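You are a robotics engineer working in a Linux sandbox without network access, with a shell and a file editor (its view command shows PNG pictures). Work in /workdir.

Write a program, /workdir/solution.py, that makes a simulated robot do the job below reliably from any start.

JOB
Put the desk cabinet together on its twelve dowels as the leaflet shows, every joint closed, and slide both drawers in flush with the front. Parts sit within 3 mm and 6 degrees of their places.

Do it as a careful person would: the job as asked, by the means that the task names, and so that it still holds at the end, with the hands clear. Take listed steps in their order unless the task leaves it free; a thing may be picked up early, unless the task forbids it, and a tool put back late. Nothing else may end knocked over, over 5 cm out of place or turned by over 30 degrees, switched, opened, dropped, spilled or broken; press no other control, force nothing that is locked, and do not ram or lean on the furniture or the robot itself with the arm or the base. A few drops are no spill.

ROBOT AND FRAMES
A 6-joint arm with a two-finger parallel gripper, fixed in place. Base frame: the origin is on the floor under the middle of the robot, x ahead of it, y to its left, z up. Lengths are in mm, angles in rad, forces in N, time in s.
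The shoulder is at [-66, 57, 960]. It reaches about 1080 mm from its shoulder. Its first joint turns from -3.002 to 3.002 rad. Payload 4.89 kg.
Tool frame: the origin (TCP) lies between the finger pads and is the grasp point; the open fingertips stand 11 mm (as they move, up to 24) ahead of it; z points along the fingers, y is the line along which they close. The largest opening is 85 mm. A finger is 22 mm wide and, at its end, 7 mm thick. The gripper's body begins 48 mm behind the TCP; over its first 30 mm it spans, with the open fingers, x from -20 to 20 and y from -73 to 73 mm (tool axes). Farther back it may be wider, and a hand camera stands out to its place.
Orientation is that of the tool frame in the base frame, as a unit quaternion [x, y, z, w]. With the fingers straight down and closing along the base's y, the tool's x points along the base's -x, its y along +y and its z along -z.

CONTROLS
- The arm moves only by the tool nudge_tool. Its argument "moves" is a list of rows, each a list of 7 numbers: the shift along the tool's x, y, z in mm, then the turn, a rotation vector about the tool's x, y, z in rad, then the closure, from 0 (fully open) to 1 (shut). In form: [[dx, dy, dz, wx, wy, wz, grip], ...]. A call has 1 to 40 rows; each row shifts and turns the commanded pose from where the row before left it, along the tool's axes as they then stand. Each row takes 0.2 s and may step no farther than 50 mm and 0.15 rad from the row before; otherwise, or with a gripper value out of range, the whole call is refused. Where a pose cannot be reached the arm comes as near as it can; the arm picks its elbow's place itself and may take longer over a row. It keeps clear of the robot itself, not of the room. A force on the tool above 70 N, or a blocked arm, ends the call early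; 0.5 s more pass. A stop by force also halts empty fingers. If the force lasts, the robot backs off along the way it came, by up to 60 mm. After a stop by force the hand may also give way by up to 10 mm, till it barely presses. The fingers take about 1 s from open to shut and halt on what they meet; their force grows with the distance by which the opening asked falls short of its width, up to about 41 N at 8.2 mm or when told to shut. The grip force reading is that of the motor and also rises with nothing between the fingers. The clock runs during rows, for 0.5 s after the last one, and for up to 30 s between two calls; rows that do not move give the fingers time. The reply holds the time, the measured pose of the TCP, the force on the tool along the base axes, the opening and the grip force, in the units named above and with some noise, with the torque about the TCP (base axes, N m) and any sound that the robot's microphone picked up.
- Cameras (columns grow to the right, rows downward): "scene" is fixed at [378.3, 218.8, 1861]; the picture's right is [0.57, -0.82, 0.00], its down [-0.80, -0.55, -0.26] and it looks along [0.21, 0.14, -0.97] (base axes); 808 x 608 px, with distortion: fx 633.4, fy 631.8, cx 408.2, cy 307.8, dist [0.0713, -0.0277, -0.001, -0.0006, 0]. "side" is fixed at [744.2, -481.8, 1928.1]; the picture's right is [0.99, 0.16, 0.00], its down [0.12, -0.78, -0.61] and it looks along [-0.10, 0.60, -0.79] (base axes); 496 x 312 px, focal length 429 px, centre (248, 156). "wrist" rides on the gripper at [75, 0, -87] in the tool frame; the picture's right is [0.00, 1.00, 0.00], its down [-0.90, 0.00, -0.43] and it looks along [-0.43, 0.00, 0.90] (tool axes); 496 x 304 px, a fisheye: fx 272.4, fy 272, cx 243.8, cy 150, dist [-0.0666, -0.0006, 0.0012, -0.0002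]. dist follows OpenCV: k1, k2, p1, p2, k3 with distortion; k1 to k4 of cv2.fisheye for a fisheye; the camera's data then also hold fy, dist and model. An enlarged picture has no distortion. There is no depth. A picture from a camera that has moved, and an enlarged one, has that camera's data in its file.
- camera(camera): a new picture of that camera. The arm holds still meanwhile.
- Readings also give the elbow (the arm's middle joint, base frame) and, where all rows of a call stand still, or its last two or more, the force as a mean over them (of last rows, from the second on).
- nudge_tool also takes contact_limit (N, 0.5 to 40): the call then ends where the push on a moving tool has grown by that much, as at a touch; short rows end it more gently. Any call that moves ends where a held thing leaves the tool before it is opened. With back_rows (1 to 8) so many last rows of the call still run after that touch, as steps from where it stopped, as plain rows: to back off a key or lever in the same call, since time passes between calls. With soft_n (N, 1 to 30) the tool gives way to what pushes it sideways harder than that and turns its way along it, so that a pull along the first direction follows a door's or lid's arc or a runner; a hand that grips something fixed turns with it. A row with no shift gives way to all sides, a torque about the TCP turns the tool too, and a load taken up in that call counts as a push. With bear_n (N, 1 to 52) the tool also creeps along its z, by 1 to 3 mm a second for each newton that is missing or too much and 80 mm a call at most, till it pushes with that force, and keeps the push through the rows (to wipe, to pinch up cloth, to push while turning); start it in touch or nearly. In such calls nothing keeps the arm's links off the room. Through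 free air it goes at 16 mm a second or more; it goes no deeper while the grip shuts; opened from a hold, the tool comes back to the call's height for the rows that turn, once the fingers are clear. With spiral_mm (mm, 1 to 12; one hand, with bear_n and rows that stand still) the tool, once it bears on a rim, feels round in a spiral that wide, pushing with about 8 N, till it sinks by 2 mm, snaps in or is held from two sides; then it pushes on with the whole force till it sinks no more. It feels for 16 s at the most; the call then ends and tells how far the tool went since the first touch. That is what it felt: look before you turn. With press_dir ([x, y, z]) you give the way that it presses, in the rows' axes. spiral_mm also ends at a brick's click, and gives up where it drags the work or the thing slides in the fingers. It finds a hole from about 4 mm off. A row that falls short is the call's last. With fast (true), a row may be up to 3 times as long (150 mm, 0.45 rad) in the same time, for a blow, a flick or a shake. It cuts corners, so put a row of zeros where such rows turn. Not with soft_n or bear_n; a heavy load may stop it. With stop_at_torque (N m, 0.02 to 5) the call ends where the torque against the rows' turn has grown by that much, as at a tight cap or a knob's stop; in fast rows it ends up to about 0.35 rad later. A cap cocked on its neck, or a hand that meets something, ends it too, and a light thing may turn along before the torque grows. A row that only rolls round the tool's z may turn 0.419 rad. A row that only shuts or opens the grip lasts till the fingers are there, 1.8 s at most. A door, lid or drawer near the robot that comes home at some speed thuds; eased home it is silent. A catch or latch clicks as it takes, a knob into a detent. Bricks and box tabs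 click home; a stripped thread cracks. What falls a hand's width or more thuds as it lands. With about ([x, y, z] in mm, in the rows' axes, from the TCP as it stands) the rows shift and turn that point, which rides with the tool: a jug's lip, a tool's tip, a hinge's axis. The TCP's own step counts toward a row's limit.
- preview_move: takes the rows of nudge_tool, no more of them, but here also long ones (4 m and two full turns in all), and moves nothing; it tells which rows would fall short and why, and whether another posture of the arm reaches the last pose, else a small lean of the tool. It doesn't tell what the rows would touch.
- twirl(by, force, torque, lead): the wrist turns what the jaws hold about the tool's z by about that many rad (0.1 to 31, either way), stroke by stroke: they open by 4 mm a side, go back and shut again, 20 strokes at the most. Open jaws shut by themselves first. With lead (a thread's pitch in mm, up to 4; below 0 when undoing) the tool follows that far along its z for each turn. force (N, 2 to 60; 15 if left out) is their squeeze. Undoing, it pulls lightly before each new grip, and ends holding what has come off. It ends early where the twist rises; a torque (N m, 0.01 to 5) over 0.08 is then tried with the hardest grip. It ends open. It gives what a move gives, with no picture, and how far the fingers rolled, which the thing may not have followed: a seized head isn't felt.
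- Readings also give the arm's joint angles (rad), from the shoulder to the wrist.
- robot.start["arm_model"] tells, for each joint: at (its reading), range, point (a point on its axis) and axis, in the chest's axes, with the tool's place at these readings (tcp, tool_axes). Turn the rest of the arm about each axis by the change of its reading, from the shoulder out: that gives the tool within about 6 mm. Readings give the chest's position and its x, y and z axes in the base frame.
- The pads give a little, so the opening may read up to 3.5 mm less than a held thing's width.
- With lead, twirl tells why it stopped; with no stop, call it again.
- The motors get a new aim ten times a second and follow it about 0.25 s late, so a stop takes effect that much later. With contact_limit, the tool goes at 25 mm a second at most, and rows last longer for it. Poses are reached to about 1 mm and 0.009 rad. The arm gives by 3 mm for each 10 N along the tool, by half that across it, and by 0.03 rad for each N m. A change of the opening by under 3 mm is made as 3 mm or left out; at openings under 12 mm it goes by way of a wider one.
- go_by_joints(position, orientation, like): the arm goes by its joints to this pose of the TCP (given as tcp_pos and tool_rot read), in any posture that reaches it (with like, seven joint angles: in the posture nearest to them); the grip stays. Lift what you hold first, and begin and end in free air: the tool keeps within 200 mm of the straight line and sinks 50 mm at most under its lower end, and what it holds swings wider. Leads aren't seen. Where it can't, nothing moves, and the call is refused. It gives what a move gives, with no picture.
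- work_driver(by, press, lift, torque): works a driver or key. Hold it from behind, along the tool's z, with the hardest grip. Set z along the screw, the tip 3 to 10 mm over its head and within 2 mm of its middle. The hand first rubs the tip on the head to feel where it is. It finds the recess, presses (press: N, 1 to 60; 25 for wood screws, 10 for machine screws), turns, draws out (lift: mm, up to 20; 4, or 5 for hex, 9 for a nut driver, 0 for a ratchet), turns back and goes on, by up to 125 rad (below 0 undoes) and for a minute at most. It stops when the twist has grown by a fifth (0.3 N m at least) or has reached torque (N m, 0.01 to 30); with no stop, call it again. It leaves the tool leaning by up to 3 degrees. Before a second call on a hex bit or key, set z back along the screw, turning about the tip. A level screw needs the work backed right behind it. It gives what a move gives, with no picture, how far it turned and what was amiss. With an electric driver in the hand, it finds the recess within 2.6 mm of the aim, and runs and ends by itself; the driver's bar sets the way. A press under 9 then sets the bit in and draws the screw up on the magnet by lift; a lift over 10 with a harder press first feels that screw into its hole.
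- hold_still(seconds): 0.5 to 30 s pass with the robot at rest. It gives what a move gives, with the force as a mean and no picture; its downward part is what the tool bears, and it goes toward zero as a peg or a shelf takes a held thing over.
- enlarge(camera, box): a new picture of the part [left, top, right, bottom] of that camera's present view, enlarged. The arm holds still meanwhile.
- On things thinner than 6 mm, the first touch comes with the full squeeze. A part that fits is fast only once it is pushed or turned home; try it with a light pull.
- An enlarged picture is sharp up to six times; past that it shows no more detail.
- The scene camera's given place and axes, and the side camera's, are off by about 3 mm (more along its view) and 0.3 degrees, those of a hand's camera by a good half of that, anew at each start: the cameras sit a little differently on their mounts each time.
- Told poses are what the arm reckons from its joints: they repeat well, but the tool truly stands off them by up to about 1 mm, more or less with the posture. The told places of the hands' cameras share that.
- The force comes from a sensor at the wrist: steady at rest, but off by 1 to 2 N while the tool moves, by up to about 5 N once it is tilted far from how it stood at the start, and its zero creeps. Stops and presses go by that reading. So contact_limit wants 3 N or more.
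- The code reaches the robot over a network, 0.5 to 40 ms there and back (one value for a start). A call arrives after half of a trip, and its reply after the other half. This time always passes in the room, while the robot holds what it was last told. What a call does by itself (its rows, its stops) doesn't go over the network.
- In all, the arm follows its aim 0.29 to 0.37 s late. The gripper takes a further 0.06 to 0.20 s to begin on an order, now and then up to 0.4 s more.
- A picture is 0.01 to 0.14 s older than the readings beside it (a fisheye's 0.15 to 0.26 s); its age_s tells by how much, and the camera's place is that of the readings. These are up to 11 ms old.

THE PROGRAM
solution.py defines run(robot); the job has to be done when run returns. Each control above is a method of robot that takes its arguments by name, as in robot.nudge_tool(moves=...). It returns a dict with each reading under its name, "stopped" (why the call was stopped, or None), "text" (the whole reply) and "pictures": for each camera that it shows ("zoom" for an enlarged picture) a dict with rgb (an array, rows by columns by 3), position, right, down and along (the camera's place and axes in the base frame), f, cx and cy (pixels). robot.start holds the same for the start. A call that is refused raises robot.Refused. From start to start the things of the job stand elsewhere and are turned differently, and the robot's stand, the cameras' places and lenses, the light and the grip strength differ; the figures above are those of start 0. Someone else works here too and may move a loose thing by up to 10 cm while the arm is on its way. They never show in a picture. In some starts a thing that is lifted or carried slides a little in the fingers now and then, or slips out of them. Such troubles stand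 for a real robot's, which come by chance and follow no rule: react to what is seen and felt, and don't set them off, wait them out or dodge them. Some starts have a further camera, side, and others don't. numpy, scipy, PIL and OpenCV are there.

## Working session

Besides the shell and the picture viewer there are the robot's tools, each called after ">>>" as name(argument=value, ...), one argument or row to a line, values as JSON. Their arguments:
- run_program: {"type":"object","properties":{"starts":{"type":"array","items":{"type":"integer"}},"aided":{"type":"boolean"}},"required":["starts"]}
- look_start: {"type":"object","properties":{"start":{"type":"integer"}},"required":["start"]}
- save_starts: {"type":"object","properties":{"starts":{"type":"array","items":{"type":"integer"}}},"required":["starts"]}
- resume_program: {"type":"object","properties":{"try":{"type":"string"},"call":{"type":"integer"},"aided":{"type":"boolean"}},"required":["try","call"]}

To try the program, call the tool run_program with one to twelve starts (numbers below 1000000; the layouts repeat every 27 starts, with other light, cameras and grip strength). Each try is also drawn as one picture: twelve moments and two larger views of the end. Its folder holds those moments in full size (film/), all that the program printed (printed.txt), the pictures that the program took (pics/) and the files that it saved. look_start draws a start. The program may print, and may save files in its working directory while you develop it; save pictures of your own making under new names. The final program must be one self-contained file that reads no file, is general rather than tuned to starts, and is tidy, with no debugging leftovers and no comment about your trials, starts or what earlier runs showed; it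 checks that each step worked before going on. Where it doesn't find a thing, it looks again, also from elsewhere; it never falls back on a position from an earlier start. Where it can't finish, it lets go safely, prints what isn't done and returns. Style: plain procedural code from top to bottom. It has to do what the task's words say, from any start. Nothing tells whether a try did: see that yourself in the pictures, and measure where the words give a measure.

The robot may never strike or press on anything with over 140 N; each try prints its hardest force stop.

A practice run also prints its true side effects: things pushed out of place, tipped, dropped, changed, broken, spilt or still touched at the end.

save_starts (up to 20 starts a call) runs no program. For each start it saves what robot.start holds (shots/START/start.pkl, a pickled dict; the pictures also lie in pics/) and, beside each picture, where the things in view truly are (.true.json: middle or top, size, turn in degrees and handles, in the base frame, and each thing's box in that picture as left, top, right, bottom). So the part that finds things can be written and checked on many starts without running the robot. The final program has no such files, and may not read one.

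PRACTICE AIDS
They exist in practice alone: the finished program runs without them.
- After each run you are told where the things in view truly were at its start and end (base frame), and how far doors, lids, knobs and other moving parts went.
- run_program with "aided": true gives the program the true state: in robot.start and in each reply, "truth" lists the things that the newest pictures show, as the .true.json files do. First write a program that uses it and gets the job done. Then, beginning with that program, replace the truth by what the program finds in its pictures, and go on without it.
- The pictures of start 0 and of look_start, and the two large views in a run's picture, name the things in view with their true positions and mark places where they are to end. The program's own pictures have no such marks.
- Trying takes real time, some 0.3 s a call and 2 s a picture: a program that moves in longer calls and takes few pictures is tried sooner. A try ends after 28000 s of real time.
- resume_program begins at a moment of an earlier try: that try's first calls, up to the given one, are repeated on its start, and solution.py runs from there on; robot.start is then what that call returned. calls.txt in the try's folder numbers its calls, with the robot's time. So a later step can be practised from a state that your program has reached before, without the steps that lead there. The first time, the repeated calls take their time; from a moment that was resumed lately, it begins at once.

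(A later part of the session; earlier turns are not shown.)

```bash
cd /workdir; cat dev/f_run.py
```

```text
# ---------------------------------------------------------------- dowels, uprights, back panels and top

def part_for(place, shape):
    """The part that is meant for this place; at first, the nearest one of its kind that is left."""
    if place not in S["places"]:
        left = [thing for thing in S["things"] if thing["shape"] is shape and thing["name"] not in S["places"].values()]
        S["places"][place] = min(left, key=lambda thing: distance(known(thing)[:3, 3]) if pose_of(thing) is not None else 1e4)["name"]
    return named(S["places"][place])


def uprights_beside(bay):
    return [upright_at(x) for x in UPRIGHT_X if abs(x - bay) < 60]


def between_uprights(bay, y):
    """The middle between the two uprights of a bay, at this depth."""
    return np.mean([T[0, 3] + T[0, 0] / T[1, 0] * (y - T[1, 3]) for T in (upright["seat"] for upright in uprights_beside(bay))])


def insert(thing, way_in, turns, depth, force, beside=(), aside=0):
    """Takes the thing and puts it into the cabinet, unless it is there."""
    base = named("base")
    if thing["host"] != "base":
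        path = [known(base) @ seat for seat in way_in()]
        take(thing, [path[-1] @ turn for turn in turns], path[0] @ inv(path[-1]))
        if not put_in(base, way_in, turns, depth, force, beside, aside):
            raise Trouble("the %s did not go in" % thing["name"])


def drive_home(thing, seat, points, force):
    """Presses on these points of a thing that is in the cabinet until it is down on its seat."""
    base = named("base")
    for _ in range(3):
        above = max(0.0, thing["seat"][2, 3] - seat[2, 3])
        lacks = [push_home(at(known(base) @ seat, point), above, force) for point in points]
        if min(lacks) < -3:
            raise lose(thing, "is not in its place", known(base) @ seat)
        thing["seat"][2, 3] = seat[2, 3] + (max(lacks) - 0.5 if max(lacks) > 1.2 else 0)
        if max(lacks) <= 1.2:
            return
        force = min(1.25 * force, 62)
    if max(lacks) > 2.2:
        raise lose(thing, "stands %.1f mm proud" % max(lacks), known(thing))


def fit_dowel(x, y, upper):
    dowel = part_for(("dowel", x, y, upper), DOWEL)

    def seat(depth):
        if upper:
            mouth = min(at(upright_at(x)["seat"], [(end, 0, UPRIGHT_HEIGHT) for end in HOLE_Y]), key=lambda p: abs(p[1] - y))
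            return pose(mouth - [0, 0, depth])
        return shift(x, y, BASE_TOP - depth)

    turns = [pose(yaw=k * math.pi / 6) for k in range(12)]
    insert(dowel, lambda: straight_down(seat(9), 9), turns, 9, 16, [upright_at(x)] if upper else [])
    dowel["stands on"] = upright_at(x)["name"] if upper else None
    drive_home(dowel, seat(UPRIGHT_HOLE_DEPTH if upper else BASE_HOLE_DEPTH), [(0, 0, DOWEL_LENGTH)], 48)


def fit_upright(x):
    upright, depth = part_for(("upright", x), UPRIGHT), DOWEL_LENGTH - BASE_HOLE_DEPTH
    insert(upright, lambda: straight_down(upright_seat(x), depth), HALF_TURNS, depth, 18)
    drive_home(upright, upright_seat(x), [(0, 0, UPRIGHT_HEIGHT)], 30)


def fit_panel(bay):
    """The panel just fits between the uprights, so it goes down between them askew, is set straight, and then goes to its groove."""
    panel = part_for(("panel", bay), PANEL)
    racked = guests(named("rack"))
    if racked and not panel["host"] and gap(points_on(PANEL, known(panel), 20), solids(BASE, known(named("base")), 70)) > 0:
        panel = racked[0]    # one that has fallen needs the rack to be stood up in, so it comes last
        S["places"]["panel", bay] = panel["name"]

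    def place(y, z, yaw=0.0):
        x = between_uprights(bay, y)
        return pose((np.clip(x, bay - 0.4, bay + 0.4) if y == GROOVE_Y else x, y, BASE_TOP + z), yaw)

    def way_in():
        return [place(35, UPRIGHT_HEIGHT + 16, 0.5), place(35, 5, 0.5), place(35, 5), place(GROOVE_Y, 5), place(GROOVE_Y, -GROOVE_DEPTH)]

    insert(panel, way_in, HALF_TURNS, GROOVE_DEPTH, 12, uprights_beside(bay))
    drive_home(panel, way_in()[-1], [(0, 0, PANEL_HEIGHT)], 20)


def fit_top():
    top, depth = named("top"), DOWEL_LENGTH - UPRIGHT_HOLE_DEPTH

    def seat():
        middle = np.mean([upright_at(x)["seat"][:2, 3] for x in UPRIGHT_X], 0)
        return pose(np.r_[middle, BASE_TOP + UPRIGHT_HEIGHT])

    insert(top, lambda: straight_down(seat(), depth), HALF_TURNS, depth, 25, aside=165)
    drive_home(top, seat(), [(x, 0, TOP_THICKNESS) for x in (-98, 98)], 40)


# ---------------------------------------------------------------- the drawers

def tell_drawers():
    """Tells the drawers apart by the colour of one's front, against its plain wooden rim."""
    drawers = sorted((thing for thing in S["things"] if thing["shape"] is DRAWER), key=lambda thing: distance(known(thing)[:3, 3]))
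    drawers = drawers[::-1] if S["troubles"] % 2 else drawers
    drawer = drawers[0]
    yaw = yaw_of(drawer["T"]) + QUARTER
    outer = math.cos(yaw - bearing(drawer["T"][:3, 3])) > 0
    view_of(at(drawer["T"], (0, -50, 40)), yaw if outer else yaw + math.pi, 250)
    view = look(drawer)

    def warmth(points):
        points = at(drawer["T"], points)
        points = points[~hidden(view["T"][:3, 3], points, bodies() + view["hand"])]
        if len(points) < 4:
            raise Trouble("the drawer's front is hidden")
        uv = project(view, points).astype(np.float32)
        colour = np.median(cv2.remap(view["img"], uv[None, :, 0], uv[None, :, 1], cv2.INTER_LINEAR)[0], 0)
        return colour[0] - colour[2]

    across = np.arange(-32, 33, 8)
    front = warmth([(x, y, z) for x in across for y in (DRAWER_FRONT - 0.3, -45.3) for z in (44, 50)])
    front -= warmth([(x, -51.5, 58) for x in across])
    dbg("front colour", front) #dbg
    if abs(front) < 0.15:
        raise Trouble("the drawer's colour is not clear")
    for thing, bay in zip(drawers, BAY_X if front > 0 else BAY_X[::-1]):
        thing["name"] = "yellow drawer" if bay < 0 else "teal drawer"
        S["places"]["drawer", bay] = thing["name"]


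def look_at_front(bay):
    """Looks at the cabinet from the front and corrects how its base, uprights and top stand. Gives the picture."""
    base = named("base")
    view_of(at(known(base), (bay, FRONT_Y - 10, 50)), yaw_of(base["T"]) + QUARTER, 220)
    view = look(base)
    look_at_parts(base, [named("top")] + [upright_at(x) for x in UPRIGHT_X], view, None)
    return view


def start_drawer(drawer, bay):
    """Carries the drawer into its bay far enough to stay there by itself.

    The uprights have play and may leave the bay too narrow, so one back corner goes in first and pushes its upright aside."""
    base = named("base")

    def place(depth, lift=4, aside=0, side=0):
        askew = about((44.2 * side, DRAWER_BACK, 0), (0, 0, 0.1 * side))
        return known(base) @ shift(bay + aside * side, FRONT_Y + depth - DRAWER_BACK, BASE_TOP + lift) @ askew

    def reached():
        return at(inv(known(base)) @ pose_of(drawer), (0, DRAWER_BACK, 0))[1] - FRONT_Y

    for other in [thing for thing in S["things"] if thing["shape"] is DRAWER and not thing["host"] and thing is not drawer]:
        if not held() and gap(points_on(drawer_lane([bay]), known(base), 12), solids(DRAWER, known(other))) < 16:
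            survey()
            move_thing(other)
            if gap(points_on(drawer_lane([bay]), known(base), 12), solids(DRAWER, known(other))) < 8:
                raise Trouble("the %s is in the way" % other["name"])
    if not held():
        look_at_front(bay)
    take(drawer, [place(78, 1)], place(-14) @ inv(place(78, 1)))
    travel(tool_for(place(-14)))
    for side in np.sign(bay) * np.array([-1, 1, -1]):
        look_in_hand()
        move([tool_for(place(-6, 4, -3, side))], 10)
        try:
            if not touch(tool_for(place(4.4, 4, -3, side)), 3.5, 1.5):
                touch(tool_for(place(4.4, 4, 3, side)), 3.5, 1)
                dbg("  corner", (inv(place(4.4, 4, 0, side)) @ pose_of(drawer))[:3, 3], S["force"]) #dbg
                touch(pose(13 * pose_of(drawer)[:3, 1]) @ S["aim"], 4.5, 1.5)
            dbg("  drawer depth", round(reached(), 1), S["force"]) #dbg
            if reached() > 9.5:
                touch(tool_for(place(20)), 9, 2)
                touch(tool_for(place(78, 1.5)), 7, 4)
            dbg("  drawer depth", round(reached(), 1), S["force"]) #dbg
            if reached() > 70 and touch(raised(S["aim"], -9), 3, 1.5):
                dbg("  rests at", (inv(place(78, 0)) @ pose_of(drawer))[:3, 3]) #dbg
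                return let_go(base, inv(base["T"]) @ place(reached(), 0))
        finally:
            if drawer is held():
                touch(pose(-(reached() + 14) * pose_of(drawer)[:3, 1]) @ S["aim"], 25, 5)
        move([tool_for(place(-14))], 8, rest=3)
    raise Trouble("the %s did not go into its bay" % drawer["name"])


def push_drawer(drawer, by):
    """Pushes the drawer in by its knob, with the side of the shut fingers."""
    T = known(named("base"))
    inward = T[:3, 1]
    tip = at(pose_of(drawer), (0, KNOB_END - 11, 24 + fingertip(0)))
    tools = [pointing_down(tip, yaw_of(T) + turn) for turn in (QUARTER, -QUARTER)]
    tool = min(tools, key=lambda T: abs(posture(T)[5] - posture(S["aim"])[5]) + 10 * (not reachable(T, 4)))
    travel(pose(-6 * inward) @ tool, 0)
    touch(pose(by * inward) @ tool, 12 + 6 * S["troubles"], 3 if by > 6 else 1)
    drawer["seat"] = shift(y=(S["tool"][:3, 3] - tip) @ inward) @ drawer["seat"]
    move([pose(-10 * inward) @ S["aim"]], 10)


def pull_drawer(drawer, by):
    """Pulls the drawer out by its knob."""
    base = named("base")
    grip = plan(drawer, [known(drawer)], np.eye(4), grips_of(KNOB))
    if not grip or not pick(drawer, grip, 0):
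        raise Trouble("the %s could not be taken by its knob" % drawer["name"])
    try:
        touch(pose(-by * base["T"][:3, 1]) @ S["aim"], 15, 1)
    finally:
        let_go(base, inv(base["T"]) @ pose_of(drawer))


def make_flush(bay, within):
    """Moves the drawer until its front is flush with the cabinet's. Gives the number of moves that it took."""
    drawer = named(S["places"]["drawer", bay])
    lost_motion = 0.2
    for moves in range(8):
        S["grip"] = SHUT
        view = look_at_front(bay)
        if not any(look_in_seat(drawer, view, [1, 3, 0.3, 0.004, 0.004, 0.01], (1, span, 0, 0, 0, 0)) for span in (10, 45)):
            raise lose(drawer, "is not seen in its bay")
        proud = FRONT_Y - at(drawer["seat"], (0, DRAWER_FRONT, 0))[1]
        dbg("  proud", round(proud, 2)) #dbg
        if abs(proud) < within + 0.1 * moves:
            return moves
        if proud > 7:
            push_drawer(drawer, proud - 4)
        elif proud > 0:
            push_drawer(drawer, proud + lost_motion)
            lost_motion += 0.6
        else:
            pull_drawer(drawer, -proud)
    raise Trouble("the %s does not stay flush" % drawer["name"])


def fit_drawer(bay):
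    if ("drawer", bay) not in S["places"]:
        tell_drawers()
    drawer = named(S["places"]["drawer", bay])
    if drawer["host"] != "base":
        start_drawer(drawer, bay)
    make_flush(bay, 1.1)


def check_drawers():
    """One drawer may move while the other is pushed, so both are looked at until neither needs a move."""
    if all(sum(make_flush(bay, 1.7) for bay in BAY_X) for _ in range(4)):
        raise Trouble("the drawers do not stay flush")


# ---------------------------------------------------------------- the whole job

def return_rack():
    """Puts the rack back, if it had to be moved."""
    rack = named("rack")
    if "home" in rack and (rack is held() or np.linalg.norm((known(rack) - rack["home"])[:2, 3]) > 20):
        take(rack, [rack["home"]], LIFT)
        set_down(rack["home"])


def find_all():
    survey()
    calibrate()


def recover():
    """Gets the hand into free air after trouble and looks where everything is."""
    note(S["robot"].hold_still(seconds=1.5))
    S.update(aim=S["tool"], adrift=True)
    if held() and S["opening"] < held()["grip"]["width"] / 2:
        lose(held(), "fell")
    if held():
        touch(raised(S["aim"], 25), 15, 5)
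        look_in_hand()
    else:
        touch(S["aim"] @ shift(z=-35), 15, 5)
    survey()
    if held() and S["troubles"] % 2 == 0:
        move_thing(held())


def give_up():
    """Sets down what the hand holds and gets it clear of the desk."""
    for _ in range(3):
        try:
            recover()
            if held() and not move_thing(held()):
                spot = free_spots(held(), np.eye(4))[0][:3, 3]
                travel(pointing_down(spot + [0, 0, 180], bearing(spot)))
                touch(raised(S["aim"], -160), 3.5)
                let_go(None, pose_of(held()))
            return park()
        except (Trouble, S["robot"].Refused, ValueError, IndexError) as trouble:
            print("letting go: %s" % trouble)


def begin(robot):
    S.clear()
    S.update(robot=robot, things=[], places={}, grips={}, troubles=0, desk=DESK_HEIGHT, mount=np.eye(4), scene_error=np.eye(4),
             grip=FULL_OPENING, adrift=True)
    note(robot.start)
    learn_arm(robot.start)
    pictures = robot.start["pictures"]
    S.update(aim=S["tool"], lens=pictures["wrist"], eye=inv(S["tool"]) @ as_view(pictures["wrist"])["T"], overview=as_view(pictures["scene"]))
    for name, shape in [("leaflet", LEAFLET), ("top", TOP), ("base", BASE), ("drawer 1", DRAWER), ("drawer 2", DRAWER), ("dowel block", HOLDER),
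                        ("rack", RACK), ("upright 1", UPRIGHT), ("upright 2", UPRIGHT), ("upright 3", UPRIGHT)]:
        add_thing(name, shape)
    for k, p in enumerate(HOLDER_SEATS):
        add_thing("dowel %d" % (k + 1), DOWEL, "dowel block", pose(p))
    for k, p in enumerate(RACK_SEATS):
        add_thing("back panel %d" % (k + 1), PANEL, "rack", pose(p))


def run(robot):
    begin(robot)
    steps = [("find the parts", find_all, ())]
    steps += [("lower dowel", fit_dowel, (x, y, False)) for x in UPRIGHT_X for y in HOLE_Y]
    steps += [("middle upright", fit_upright, (0,)), ("bring the cabinet within reach", settle_cabinet, (False,))]
    steps += [("outer upright", fit_upright, (x,)) for x in UPRIGHT_X[::2]]
    steps += [("make room for the drawers", settle_cabinet, (True,))]
    steps += [("back panel", fit_panel, (x,)) for x in BAY_X]
    steps += [("upper dowel", fit_dowel, (x, y, True)) for x in UPRIGHT_X for y in HOLE_Y]
    steps += [("top", fit_top, ())] + [("drawer", fit_drawer, (x,)) for x in BAY_X]
    steps += [("put the rack back", return_rack, ()), ("check the drawers", check_drawers, ()), ("clear the hand", park, ())]
    first = dbg_resume(robot) #dbg
    for k, (name, task, where) in enumerate(steps):
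        if k < first: continue #dbg
        dbg_step(k, name, where) #dbg
        for attempt in range(7):
            S["troubles"] = attempt
            try:
                if attempt:
                    recover()
                task(*where)
                break
            except (Trouble, robot.Refused, ValueError, IndexError) as trouble:
                print("%s: %s" % (name, trouble))
                dbg_error(trouble) #dbg
        else:
            give_up()
            print("Not done: " + ", ".join(name for name, _, _ in steps[k:]))
            return
    print("The cabinet is together and both drawers are in.")
```

```bash
cd /workdir; cat dev/a_head.py dev/e_task.py | head -c 29000
```

```text
"""Puts the desk cabinet together in the leaflet's order and slides both drawers in.

Every part is found by fitting the edges of its shape to pictures: the scene camera tells roughly where it is,
the wrist camera tells exactly, also how it sits in the fingers. Lengths are in mm, poses are 4 x 4 matrices.
"""
import functools
import itertools
import math

import cv2
import numpy as np
from scipy import ndimage, optimize
from scipy.spatial.transform import Rotation

# ---------------------------------------------------------------- the parts' shapes
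# A shape's origin is the middle of its foot. The cabinet's x runs from left to right, its y from front to back.
# boxes have edges and a body, bulk only a body; rods are (end, end, radius), rings (middle, axis, radius).
# A ring that shows only as an outline also has the slopes of the two faces that meet in it, in degrees from its axis.
# holds are (place of the fingertips, closing axis, width, cost); pinches are the same for a thing that lies on its -y side,
# told by the pads' lowest corner. nudges are turns that the closing fingers can give a thing, flips those that leave it the same.
# rests are the ways in which a part can come to rest (shift, turn), from the proper one to the least handy.
# tips are turns that spill what has fallen into it.

X, Y, UP = (1, 0, 0), (0, 1, 0), (0, 0, 1)
BASE_TOP, UPRIGHT_HEIGHT, PANEL_HEIGHT, DOWEL_LENGTH, TOP_THICKNESS = 21.0, 60.0, 67.5, 32.0, 18.0
UPRIGHT_X, HOLE_Y, BAY_X, GROOVE_Y, FRONT_Y = (-108.0, 0.0, 108.0), (-40.0, 40.0), (-54.0, 54.0), 54.9, -65.0
BASE_HOLE_DEPTH, UPRIGHT_HOLE_DEPTH, GROOVE_DEPTH, RACK_DEPTH = 13.0, 20.0, 8.6, 15.6
DRAWER_FRONT, DRAWER_BACK, KNOB_END = -57.5, 57.8, -79.5
QUARTER, STANDING = math.pi / 2, (0, 0, 0, 0, 0, 0)


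def loop(points):
    return [(points[i - 1], points[i]) for i in range(len(points))]


def frame(x0, x1, y0, y1, z):
    return loop([(x0, y0, z), (x1, y0, z), (x1, y1, z), (x0, y1, z)])


BASE = dict(boxes=[((-117, -65, 3.5), (117, 65, BASE_TOP))],
            rings=[((x, y, BASE_TOP), UP, 5.1) for x in UPRIGHT_X for y in HOLE_Y],
            lines=frame(-99, -9, 52.7, 57.1, BASE_TOP) + frame(9, 99, 52.7, 57.1, BASE_TOP), period=2 * math.pi)
UPRIGHT = dict(boxes=[((-65, -9, 0), (65, 9, UPRIGHT_HEIGHT))],
               rings=[((x, 0, z), (0, 0, up), 5.2) for x in HOLE_Y for z, up in ((0, -1), (UPRIGHT_HEIGHT, 1))], pitch=3.0, period=math.pi,
               holds=[((x, 0, 35), Y, 18, abs(x) / 60) for x in (0, -22, 22, -44, 44)],
               pinches=[((x, y, 30), UP, UPRIGHT_HEIGHT, 1 + abs(x + 5) / 50 + (y + 8.5) / 6) for x in (10, -5, -20, -35) for y in (-8.5, -1)],
               nudges=[(a, 0, 0) for a in (-0.22, 0.22, -0.44, 0.44)], flips=[X, Y],
               rests=[STANDING, (-30, 0, 65, 0, QUARTER, 0), (0, 30, 9, QUARTER, 0, 0)])
PANEL = dict(boxes=[((-44.3, -2.05, 0), (44.3, 2.05, PANEL_HEIGHT))], pitch=2.5, period=math.pi,
             holds=[((x, 0, z), Y, 4.1, abs(x) / 40 + (z - 45) / 30) for x in (0, -14, 14, -28, 28) for z in (45, 53)],
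             pinches=[((x, -2.05, 33.75), UP, PANEL_HEIGHT, 1 + abs(x + 5) / 40) for x in (8, -5, -18, -30)], flips=[X, Y],
             rests=[STANDING, (-33.75, 0, 44.3, 0, QUARTER, 0), (0, 33.75, 2.05, QUARTER, 0, 0)])
PANEL_CORNERS = dict(lines=[((x, -1.4, z), (x, 1.4, z)) for x in (-44.3, 44.3) for z in (0, PANEL_HEIGHT)], pitch=0.35)
HELD_PANEL = dict(members=[(dict(PANEL, pitch=12.0), np.eye(4)), (PANEL_CORNERS, np.eye(4))])    # seen edge-on, its corners tell most
TOP = dict(boxes=[((-117, -65, 0), (117, 65, TOP_THICKNESS)), ((-69.5, 10.2, 18), (69.5, 21.8, 43.3)), ((-69.5, -21.8, 18), (69.5, -10.2, 43.3))],
           period=math.pi, holds=[((x, 0, z), Y, 43.6, (x / 18) ** 2 / 2 + (z - 22) / 30) for x in (0, -10, 10, -22, 22) for z in (22, 26, 30)],
           nudges=[(0, 0, a) for a in (-0.3, 0.3, -0.6, 0.6)], rests=[STANDING], tips=[(0, -0.9, 0), (0, 0.9, 0)])
DRAWER = dict(boxes=[((-44, DRAWER_FRONT, 0), (44, -45.6, 57.7))],
              bulk=[((-44.2, -45.6, 0), (-38.2, DRAWER_BACK, 49.4)), ((38.2, -45.6, 0), (44.2, DRAWER_BACK, 49.4)),
                    ((-44.2, 51.8, 0), (44.2, DRAWER_BACK, 49.4)), ((-44.2, -45.6, 0), (44.2, DRAWER_BACK, 5)),
                    ((-6, -79, 23), (6, -57, 35))],
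              lines=frame(-44.2, 44.2, -45.6, DRAWER_BACK, 49.4) + frame(-38.2, 38.2, -45.6, 51.8, 49.4)
              + frame(-44.2, 44.2, -45.6, DRAWER_BACK, 0) + [((x, DRAWER_BACK, 0), (x, DRAWER_BACK, 49.4)) for x in (-44.2, 44.2)],
              rods=[((0, -67, 28.9), (0, -77, 28.9), 8.95)],
              rings=[((0, -77.3, 28.9), (0, -1, 0), 8.95, 0, 45), ((0, -66.5, 28.9), (0, 1, 0), 8.95, 0, 45)], pitch=3.0, period=2 * math.pi,
              holds=[((0, -51.5, z), Y, 12, (z - 44) / 20) for z in (44, 47)] + [((0, 54.8, 30), Y, 6, 0.8)]
              + [((x, y, z), X, 6, abs(y + 9) / 40 + (z - 23) / 20) for x in (-41.2, 41.2) for y in (-24, -9, 2, 12, 24) for z in (29, 39)],
              rests=[STANDING, (-25, 0, 44.2, 0, QUARTER, 0), (25, 0, 44.2, 0, -QUARTER, 0), (0, -25, DRAWER_BACK, -QUARTER, 0, 0)],
              tips=[(0, -2.05, 0), (0, 2.05, 0), (-2.05, 0, 0), (2.05, 0, 0)])
KNOB = dict(DRAWER, holds=[((0, y, 20), X, 18, 0) for y in (-76, -80)])
DOWEL = dict(bulk=[((-3.4, -3.4, 1), (3.4, 3.4, 31))], rods=[((0, 0, 1.6), (0, 0, 30.4), 5.0)],
             rings=[((0, 0, 16 + up * z), (0, 0, up), *ring) for z, *ring in ((16, 3.4), (16, 3.4, 45, 90), (14.4, 5.0, 0, 45)) for up in (-1, 1)],
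             period=math.pi,
             holds=[((0, 0, z), (math.cos(k * math.pi / 8), math.sin(k * math.pi / 8), 0), 10, (z - 17) / 20) for k in range(8) for z in (17, 21)],
             pinches=[((0, -5, z), X, 10, 1 + (z - 22) / 20) for z in (22, 24.5, 27, 29)] + [((x, -5, 16), UP, 32, 2) for x in (-3, 3)], flips=[Y],
             rests=[STANDING, (0, 16, 5, QUARTER, 0, 0)])
HELD_DOWEL = dict(DOWEL, rings=DOWEL["rings"][2:])    # between the fingers, only its outline shows
HOLDER = dict(boxes=[((-80, -60, 0), (80, 60, 17.5))], period=math.pi)
HOLDER_SEATS = [(x, y, 6.0) for y in (-40, 0, 40) for x in (-60, -20, 20, 60)]
RACK = dict(boxes=[((-30, -45, 0), (30, 45, 21.8))], lines=[((-30, y, 21.8), (30, y, 21.8)) for y in (-27.6, -22.4, 22.4, 27.6)],
            pitch=3.0, period=math.pi,
            holds=[((0, y, 11), X, 60, 0) for y in (-39, 39)] + [((0, 0, 5), X, 60, 0)], rests=[STANDING])
RACK_SEATS, RACK_PLAY = [(0, -25, 6.2), (0, 25, 6.2)], 0.1
LEAFLET = dict(lines=loop([(-211, 130, 230), (-211, 0, 4), (211, 0, 4), (211, 130, 230)])[1:],
               bulk=[((-210, 1 + 13 * k, 0), (210, 250, 23 * (k + 1))) for k in range(12)], pitch=8.0, period=2 * math.pi)

EDGE_CONTRAST = 0.02
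DESK_HEIGHT = 740.0    # the usual height; it only seeds the first fit, the desk itself is measured


# ---------------------------------------------------------------- choosing a grip
# A grip has the tool's pose in the thing's frame as the fingers close (take) and from then on (hold).

STANDOFF = 55.0
LEAST_ROOM = 2.5
LIFT = shift(z=25)


def tools_round(point, axis, width, pinch):
    """The tool poses that close along the axis with the fingertips, or for a pinch the pads' lowest corner, at the point."""
    down = np.array([0, -1.0, 0] if pinch else [0, 0, -1.0])
    for y in (np.array(axis, float), -np.array(axis, float)):
        for angle in (np.arange(-6, 7) if pinch else np.arange(36)) * math.pi / 18:
            z = math.cos(angle) * down + math.sin(angle) * np.cross(y, down)
            x = np.cross(y, z)
            yield pose(point - z * fingertip(width) - 11 * pinch * np.sign(round(x @ down, 6)) * x, R=np.stack([x, y, z], 1))


def grips_of(shape, nudged=False):
    key = (id(shape), nudged)
    if key not in S["grips"]:
        S["grips"][key] = found = []
        for pinch in (False, True)[:2 - nudged]:
            for point, axis, width, cost in shape.get("pinches" if pinch else "holds", []):
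                if nudged:
                    changes = [(about(point, turn), 4 * np.linalg.norm(turn)) for turn in shape.get("nudges", [])]
                else:
                    changes = [(np.eye(4), 0)] + [(flip, 0.3) for flip in flips_of(shape)]
                found += [dict(hold=hold, take=change @ hold, width=width, open=82 if nudged else width + (12 if pinch else 17),
                               nudged=nudged, pinch=pinch, cost=cost + extra)
                          for hold in tools_round(point, axis, width, pinch) for change, extra in changes]
    return S["grips"][key]


def strain(tools):
    """How awkward these tool poses are: a lean costs most, a camera on the side away from the robot a little."""
    lean = np.arccos(np.clip(-tools[..., 2, 2], -1, 1))
    cost = 3 * lean ** 2 + 0.15 * (1 + dot(tools[..., :3, 0], outward(tools[..., :3, 3])))
    return np.where((lean < 1.1) & reachable(tools, 4), cost, np.inf)


def room(shape, T, grip, way, taking, others):
    """How much room the hand has to take a thing from T or to leave it there; way moves it from there into free air."""
    tool = T @ grip["take" if taking else "hold"]
    path = [tool, tool @ shift(z=-STANDOFF / 2), tool @ shift(z=-STANDOFF)]
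    if not reachable(np.array([tool, path[-1], way @ tool]), 4).all():
        return -1.0
    own = solids(shape, T)
    tests = [(tool, grip["width"] + 8, [] if taking and grip["nudged"] else own)]
    tests += [(P, grip["open"], own) for P in path] + [(way @ tool, grip["width"], [])]
    brush = LEAST_ROOM + 0.5 if grip["pinch"] and abs(T[2, 1]) > 0.9 else 0.0    # a pinch may brush what the thing lies on
    least = 1e3
    for P, opening, itself in tests:
        least = min(least, hand_gap(raised(P, brush), opening, others))
        if least >= LEAST_ROOM:
            least = min(least, 2 * hand_gap(P, opening, itself))
        if least < LEAST_ROOM:
            break
    return least


def round_about(thing):
    return bodies([thing]) + desk_body()


def take_costs(thing, grips):
    """What it costs to take the thing with each grip. After trouble, chance mixes them, so that another grip gets its turn."""
    mix = np.random.default_rng(S["troubles"]).random(len(grips)) * min(1.0, 0.4 * max(0, S["troubles"] - 1))
    lying = "pinches" in thing["shape"] and abs(known(thing)[2, 1]) > 0.85 and thing is not held()
    costs = np.array([np.inf if lying and not grip["pinch"] else grip["cost"] for grip in grips])
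    return costs + strain(known(thing) @ np.array([grip["take"] for grip in grips])) + mix


def plan(thing, goals, way, grips=None):
    """The best grip with which the thing can be taken from where it is to one of the goals, or None."""
    grips = grips or grips_of(thing["shape"])
    shape, T, others = whole(thing), known(thing), round_about(thing)
    costs = take_costs(thing, grips)
    grips, costs = list(itertools.compress(grips, costs < np.inf)), costs[costs < np.inf]
    if not grips:
        return None
    costs = costs[:, None] + 1.5 * strain(np.array(goals)[None] @ np.array([grip["hold"] for grip in grips])[:, None])
    best, lowest, rooms, left = None, np.inf, {}, 400
    for i, j in zip(*np.unravel_index(np.argsort(costs, axis=None), costs.shape)):
        if costs[i, j] >= lowest or left < 0:
            break
        if i not in rooms:
            rooms[i] = 7.0 if thing is held() else room(shape, T, grips[i], LIFT, True, others)
        if rooms[i] >= LEAST_ROOM:
            least = min(rooms[i], room(shape, goals[j], grips[i], way, False, others))
            left -= 30 if best else 1
            if least >= LEAST_ROOM and costs[i, j] + 0.12 * max(0, 7 - least) < lowest:
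                best, lowest = dict(grips[i], room=least), costs[i, j] + 0.12 * max(0, 7 - least)
    return best


def grips_for(thing, rest, nudged):
    """The best few grips that have room where the thing is, and with which it can be turned to this rest."""
    if thing is held():
        return [dict(thing["grip"], hold=inv(thing["seat"]), take=inv(thing["seat"]))]
    grips = [grip for grip in grips_of(thing["shape"], nudged) if (rest @ grip["hold"])[2, 2] < -0.46]
    if not grips:
        return []
    costs = take_costs(thing, grips) + np.array([3 * math.acos(-min(1.0, max(-1.0, (rest @ grip["hold"])[2, 2]))) ** 2 for grip in grips])
    shape, others = whole(thing), round_about(thing)
    fitting = (grips[k] for k in np.argsort(costs) if costs[k] < np.inf and room(shape, known(thing), grips[k], LIFT, True, others) >= LEAST_ROOM)
    return list(itertools.islice(fitting, 20))


# ---------------------------------------------------------------- choosing a place to set a thing down

def drawer_lane(bays=BAY_X):
    """The room in front of the cabinet that a drawer needs on its way in."""
    return dict(boxes=[((x - 48, -222, BASE_TOP + 2), (x + 48, FRONT_Y, 100)) for x in bays])


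def free_spots(thing, rest, taken=(), rim=15):
    """Poses on the desk in which the thing, resting in this way, has room round it, the nearest first."""
    now = known(thing)
    clearance = clearance_map(bodies([thing]) + solids(drawer_lane(), known(named("base"))) + list(taken), rim)
    box = corners(solids(whole(thing), rest))
    footprint = surface([(box.min(0) * [1, 1, 0], box.max(0) * [1, 1, 0] + UP)], 20)[::2]
    places = np.array([(x, y, S["desk"]) for x in range(200, 1000, 20) for y in range(-500, 900, 20)])
    places = places[(distance(places) > 480) & (distance(places) < 880)]
    spots = []
    for turn in np.arange(-5, 7) * math.pi / 6:
        yaw = yaw_of(now @ inv(rest)) + turn
        least = read_off(S["chart"], clearance, places[:, None] + at(pose(yaw=yaw), footprint)).min(1)
        costs = np.linalg.norm(places - now[:3, 3], axis=1) + 30 * abs(turn) + 4 * np.maximum(0, 60 - least)
        spots += [(cost, p, yaw) for cost, p in zip(costs[least > 15], places[least > 15])]
    spots.sort(key=lambda spot: spot[0])
    return [pose(p, yaw) @ rest for _, p, yaw in spots[:10] + spots[10:1200:17]]


def stations(thing, rest):
    """Where the thing can be left in this rest, as (host, pose). A panel stands only in the rack."""
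    if thing["shape"] is PANEL and abs(rest[2, 1]) < 0.5:
        rack = named("rack")
        slots = [p for p in RACK_SEATS if all(guest is thing or abs(guest["seat"][1, 3] - p[1]) > 10 for guest in guests(rack))]
        return [(rack, known(rack) @ pose(p) @ turn @ rest) for p in slots for turn in HALF_TURNS]
    return [(None, T) for T in free_spots(thing, rest)]


def plan_move(thing, rests, will_do):
    """A grip, a host and a pose for leaving the thing in one of the rests, such that will_do() holds with it there; or None."""
    now = dict(thing)
    for nudged, rest in itertools.product((False, True), rests):
        grips = grips_for(thing, rest, nudged)
        for host, T in stations(thing, rest) if grips else []:
            grip = plan(thing, [T], LIFT, grips)
            thing.update(host=None, T=T)
            fine = grip and will_do()
            thing.update(now)
            if fine:
                return grip, host, T
    return None


# ---------------------------------------------------------------- taking and leaving things

HALF_TURNS = [np.eye(4), pose(yaw=math.pi)]


def pick(thing, grip, lift=25):
    """Looks at the thing from close by and takes it. Gives False if it lies so differently that the grip will not do."""
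    def missed(why):
        """What sits in another thing may have been moved along with it, so it does not count as lost at once."""
        return Trouble("the %s %s" % (thing["name"], why)) if thing["host"] and S["troubles"] < 2 else lose(thing, why)

    dbg("pick", thing["name"], "lean %.0f" % math.degrees(math.pi - tilt_of(known(thing) @ grip["take"])), "room %.1f" % grip["room"], grip["hold"][:3, 3], "nudged" * grip["nudged"], "pinch" * grip["pinch"]) #dbg
    S["grip"] = grip["open"]
    travel(known(thing) @ grip["take"] @ shift(z=-STANDOFF))
    view = look(named(thing["host"]) if thing["host"] else thing)
    if thing["host"] and not look_in_seat(thing, view, [0.5, 0.5, 0.2, 0.004, 0.004, 0.004] if thing["shape"] is DOWEL else PLAY, None):
        raise lose(thing, "is not in the " + thing["host"])
    tool = pose_of(thing) @ grip["take"]
    if np.linalg.norm((tool @ shift(z=-STANDOFF) - S["aim"])[:3, 3]) > 12:
        return False
    if room(whole(thing), pose_of(thing), grip, shift(z=lift), True, round_about(thing)) < 1:
        return False
    move([tool @ shift(z=-STANDOFF + 10), tool @ shift(z=-30)], 25)
    if touch(tool, 5, 5) and np.linalg.norm((S["tool"] - tool)[:3, 3]) > 3:
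        raise missed("could not be reached, the fingers met something")
    set_grip(SHUT, 1)
    dbg("  gripped", S["opening"], S["force"]) #dbg
    if not max(0.6 * grip["width"], grip["width"] - 4) < S["opening"] < grip["width"] + (12 if grip["nudged"] else 2.5):
        why = "was not gripped, the fingers closed to %.1f mm" % S["opening"]
        set_grip(grip["open"])
        raise missed(why)
    off = inv(tool) @ S["tool"]
    thing.update(T=pose_of(thing), host="hand", seat=inv(grip["hold"] @ step([off[0, 3], 0, off[2, 3], 0, turn_of(off)[1], 0])), grip=grip)
    thing["stands on"] = None
    if lift:
        move([raised(tool, lift)], 9)
    return True


def tool_for(T):
    """The tool pose that puts the held thing at T."""
    return T @ inv(held()["seat"])


def let_go(host, T):
    """Opens the fingers and backs off; the thing that they held stays at the pose T in that host, or on the desk."""
    thing = held()
    set_grip(thing["grip"]["open"], 1)
    thing.update(host=host and host["name"], T=T, seat=T)
    move([S["aim"] @ shift(z=-32)], 16)


def best_goal(goals, way):
    """Which of the goals suits the held thing as it sits in the fingers, or None."""
    thing = held()
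    grip = dict(thing["grip"], hold=inv(thing["seat"]))
    costs = strain(np.array(goals) @ grip["hold"])
    return next((k for k in np.argsort(costs) if costs[k] < np.inf and room(whole(thing), goals[k], grip, way, False, round_about(thing)) > 0), None)


def set_down(T):
    travel(tool_for(LIFT @ T))
    look_in_hand()
    move([tool_for(raised(T, 14))], 20)
    touch(tool_for(raised(T, -8)), 3.5, 2)
    let_go(None, T)


def lower_in(T, depth, force):
    """Lowers the held thing by that depth into its place at T, feeling for the way in. Gives what it still lacks."""
    tool = tool_for(T)

    def lack():
        return S["tool"][2, 3] - tool[2, 3]

    for tries_left in (2, 1, 0):
        touch(raised(tool, -1.5), 5, 2.5)
        dbg("  lowered", round(lack(), 1), S["tool"][:2, 3] - tool[:2, 3]) #dbg
        if depth - 3 < lack() < depth + 2.5:
            press(min(force, 12), tool[2, 3], 3)
        if not depth - 3 < lack() < depth + 2.5 or not tries_left:
            break
        move([S["aim"]], rest=3, bear_n=10, spiral_mm=3, press_dir=[float(v) for v in -S["aim"][2, :3]])
        tool = pose(np.r_[S["tool"][:2, 3], tool[2, 3]], R=tool[:3, :3])
        S["aim"] = raised(tool, lack())
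    if 1 < lack() < depth - 3:
        press(force, tool[2, 3], 5)
    return lack()


def square_up(goals, way):
    """Stands the held panel on the desk between the loose fingers and grips it anew, as suits the goals best.

    It then sits square in the fingers, and only its place along its length is left to be seen."""
    panel, now = held(), dict(held())
    grips = [grip for grip in grips_of(PANEL) if np.allclose(grip["take"], grip["hold"]) and grip["hold"][1, 1] * panel["seat"][1, 1] > 0.5]
    for T in free_spots(panel, np.eye(4)):
        panel.update(host=None, T=T)
        grip = plan(panel, goals, way, grips)
        panel.update(now)
        if grip and best_goal([T], shift(z=45)) is not None:
            break
    else:
        raise Trouble("the %s finds no place to stand" % panel["name"])
    dbg("square up at", T[:3, 3], "lean %.0f" % math.degrees(math.pi - tilt_of(grip["hold"])), grip["hold"][:3, 3]) #dbg
    travel(tool_for(raised(T, 45)), 0)
    if not touch(tool_for(raised(T, -16)), 3, 3):
        raise Trouble("the %s did not meet the desk" % panel["name"])
    dbg("  stands at", round(pose_of(panel)[2, 3] - T[2, 3], 1)) #dbg
    set_grip(14, 2)
    move([T @ grip["hold"]], 12, rest=1)
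    panel.update(T=T, grip=grip, seat=inv(grip["hold"]))
    set_grip(SHUT, 2)
    view = wrist_view(extent(panel, 20))
    seen, score, _ = fit([view], HELD_PANEL, T, [2, 0.6, 0.2, 0.008, 0.002, 0.008], (20, 0, 0, 0, 0, 0), bodies([panel]))
    dbg("  stood anew", (inv(T) @ seen)[:3, 3], 1000 * turn_of(inv(T) @ seen), round(score, 2)) #dbg
    dbg_fit("anew", view, [(HELD_PANEL, seen)], bodies([panel])) #dbg
    if score > 0.45:
        panel["seat"] = inv(view["tool"]) @ seen
    move([raised(S["aim"], 25)], 9)


def put_in(host, way_in, turns, depth, force, beside=(), aside=0):
    """Puts the held thing into its host and lets go. Tells whether it went in.

    way_in() gives the thing's poses in the host from free air to its seat; the last leg goes down, by depth into a hole or groove.
    The host and the parts beside the seat are looked at first, from aside if the thing hides them.
    A panel that has moved in the fingers, or is held off its middle and would swing at a touch, is squared up first."""
    thing = held()

    def best_path():
        paths = [[known(host) @ seat @ turn for seat in way_in()] for turn in turns]
        k = best_goal([path[-1] for path in paths], paths[0][0] @ inv(paths[0][-1]))
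        return None if k is None else paths[k]

    sure = not (edge_on(thing) and host["shape"] is BASE and abs(at(inv(thing["seat"]), (0, 0, 12))[0]) > 6)
    for least in (0.8, 0.75, 0.65, 0.5):
        if not sure:
            path = [known(host) @ seat for seat in way_in()]
            square_up([path[-1] @ turn for turn in turns], path[0] @ inv(path[-1]))
        path = best_path()
        if path is None:
            return False
        hover = tool_for(path[0])
        if aside:
            sides = [raised(hover, 45) @ shift(30, y, 0) for y in (-aside, aside)]
            hover = tool_at(within_reach(posture(min(sides, key=lambda T: distance(T[:3, 3])))))
        travel(hover)
        sure = look_in_hand(least)
        if not sure:
            continue
        view = look(host)
        if beside:
            look_at_parts(host, beside, view)
        path = best_path()
        if path is None or np.linalg.norm(turn_of(inv(hover) @ tool_for(path[0]))) > 0.3:
            continue
        tools = [tool_for(T) for T in path[:-1]]
        move([pose(np.r_[tools[0][:2, 3], max(hover[2, 3], tools[0][2, 3])], R=tools[0][:3, :3]), tools[0]], 25)
        passed = tools[:1] + list(itertools.takewhile(lambda T: not touch(T, 4 if T is tools[1] else 10, 5), tools[1:]))
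        if len(passed) == len(tools):
            lack = lower_in(path[-1], depth, force)
            if lack > 2:
                sure = look_in_hand()
                lack = pose_of(thing)[2, 3] - path[-1][2, 3]
            if sure and lack < min(depth - 4, 12):
                let_go(host, inv(host["T"]) @ raised(path[-1], max(0.0, lack)))
                return True
        dbg("  retreat", len(passed), len(tools)) #dbg
        for T in passed[::-1]:
            touch(T, 25, 5)
    return False


def straight_down(seat, depth):
    return [raised(seat, depth + 18), seat]


def move_thing(thing, will_do=None):
    """Leaves the thing where will_do() holds, or else in a handier rest or on the way to one. Tells whether there is a way to."""
    def to_handier_rest():
        return plan_move(thing, rests[:-1], lambda: True)

    rests = rests_of(thing["shape"])
    rests = rests if thing is held() else rests[:rest_of(thing) + 1]
    found = (will_do and plan_move(thing, rests, will_do)) or to_handier_rest()
    if not found and len(rests) > 1 and thing is not held():
        found = plan_move(thing, rests[-1:], to_handier_rest)
    found = found or plan_move(thing, rests[-1:], lambda: True)
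    if not found:
        return False
    grip, host, T = found
    dbg("move", thing["name"], "from", pose_of(thing)[:3, 3], "to", T[:3, 3], T[2, :3], host and host["name"]) #dbg
    thing.setdefault("home", pose_of(thing))
    if thing is held() or pick(thing, grip):
        if host is None:
            set_down(T)
        else:
            seat = inv(host["T"]) @ T
            if not put_in(host, lambda: straight_down(seat, RACK_DEPTH), [np.eye(4)], RACK_DEPTH, 8):
                raise Trouble("the %s did not go into the %s" % (thing["name"], host["name"]))
    return True


# ---------------------------------------------------------------- sliding the cabinet to where the work can be done

def upright_at(x):
    return named(S["places"]["upright", x])


def upright_seat(x):
    return pose((x * 1.003, 0, BASE_TOP), QUARTER)


def cabinet_will_do(T, drawers_too, spare=0.0):
    """Whether the arm reaches all uprights with the cabinet at T, and if asked, whether the drawers have their way in."""
    points = [(x, 0, 0) for x in UPRIGHT_X] + [(x, -190, 0) for x in BAY_X if drawers_too]
    if distance(at(T, points)).max() > 888 - spare:
        return False
    leaflet = named("leaflet")
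    if not drawers_too or leaflet["T"] is None:
        return True
    hand = at(T, [(x, -200, z) for x in BAY_X for z in (130, 200, 270)])
    leaflet = solids(LEAFLET, leaflet["T"])
    return gap(hand, leaflet, 70.0) > spare and gap(points_on(drawer_lane(), T, 20), leaflet) > spare + 2


def cabinet_path(will_do):
    """The poses through which the cabinet can be slid between the other things to the nearest place that will do, or None."""
    base = named("base")
    now, start, units = known(base), np.array([24, 24, 27]), np.array([15, 15, 0.125])

    def pose_at(node):
        x, y, turn = (node - start) * units
        return pose(now[:3, 3] + [x, y, 0], yaw_of(now) + turn)

    clearance = clearance_map(bodies([base]))
    footprint = surface([((-117, -65, 0), (117, 65, 1))], 13)[::2]
    xs, ys, turns = (np.arange(-n, n + 1) * size for n, size in zip(start, units))
    places = now[:3, 3] + np.stack(np.meshgrid(xs, ys, [0], indexing="ij"), -1)
    least = np.stack([read_off(S["chart"], clearance, places + at(pose(yaw=yaw_of(now) + turn), footprint)).min(-1) for turn in turns], -1)
    free = (least >= np.clip(least[tuple(start)], 2.5, 7)) & (distance(places) > 500) & (distance(places) < 900)
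    toll = np.pad(np.where(free, 1 + 10 / np.maximum(least, 1), np.inf)[1:-1, 1:-1, 1:-1], 1, constant_values=np.inf)
    hops = [np.array(hop) for hop in itertools.product((-1, 0, 1), repeat=3) if any(hop)]
    far = np.full(toll.shape, np.inf)
    far[tuple(start)] = 0
    for _, hop in itertools.product(range(50), hops):
        here, there = overlap(far.shape, hop)
        far[here] = np.minimum(far[here], far[there] + toll[here] * np.linalg.norm(hop))
    ends = np.argwhere((far < np.inf) & (least > 11))
    ends = ends[np.argsort(far[tuple(ends.T)])]
    nodes = [next((node for node in ends if will_do(pose_at(node))), None)]
    if nodes[0] is None:
        return None
    while far[tuple(nodes[-1])] > 0:
        node = nodes[-1]
        nodes.append(node + min(hops, key=lambda hop: far[tuple(node + hop)] + toll[tuple(node)] * np.linalg.norm(hop)))
    return [pose_at(node) for node in ndimage.uniform_filter1d(np.array([start] + nodes[::-1] + nodes[:1], float), 3, 0, mode="nearest")]


def slide_cabinet(path):
    """Slides the cabinet through these poses by its middle upright, as far as the wrist can turn with it."""
    base, upright = named("base"), upright_at(0)
    path = list(itertools.takewhile(lambda T: abs(yaw_of(T @ inv(path[0]))) < 1.75, path))
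    others = bodies([base])

    def goes_along(grip):
        tools = np.array(path) @ upright["seat"] @ grip["hold"]
        return strain(tools).max() < 1.5 and all(hand_gap(T, grip["open"], others) > 4 for T in tools[::2])

    grips = [grip for grip in grips_of(UPRIGHT) if grip["cost"] < 0.6 and goes_along(grip)]
    grip = grips and plan(upright, [path[-1] @ upright["seat"]], LIFT, grips)
    square = min((upright_seat(0) @ turn for turn in HALF_TURNS), key=lambda T: abs(yaw_of(T @ inv(upright["seat"]))))
    dbg("slide cabinet", path[-1][:3, 3] - path[0][:3, 3], math.degrees(yaw_of(path[-1] @ inv(path[0]))), len(path)) #dbg
    if not grip or not pick(upright, grip, 0):
        raise Trouble("the cabinet could not be taken by its middle upright")
    try:
        seat = inv(base["T"]) @ pose_of(upright)
        move([tool_for(T @ inv(path[0]) @ base["T"] @ seat) for T in path[1:]], 6, rest=3, contact_limit=18)
        base["T"] = pose(np.r_[pose_of(upright)[:2, 3], S["desk"]], yaw_of(pose_of(upright) @ inv(seat)))
        look(base)
        move([tool_for(base["T"] @ square)], 3, rest=1)
    finally:
        let_go(base, square)


def settle_cabinet(drawers_too):
    """Slides the cabinet, if the rest of the job cannot be done where it stands."""
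    base = named("base")
    for _ in range(6):
        if 
```

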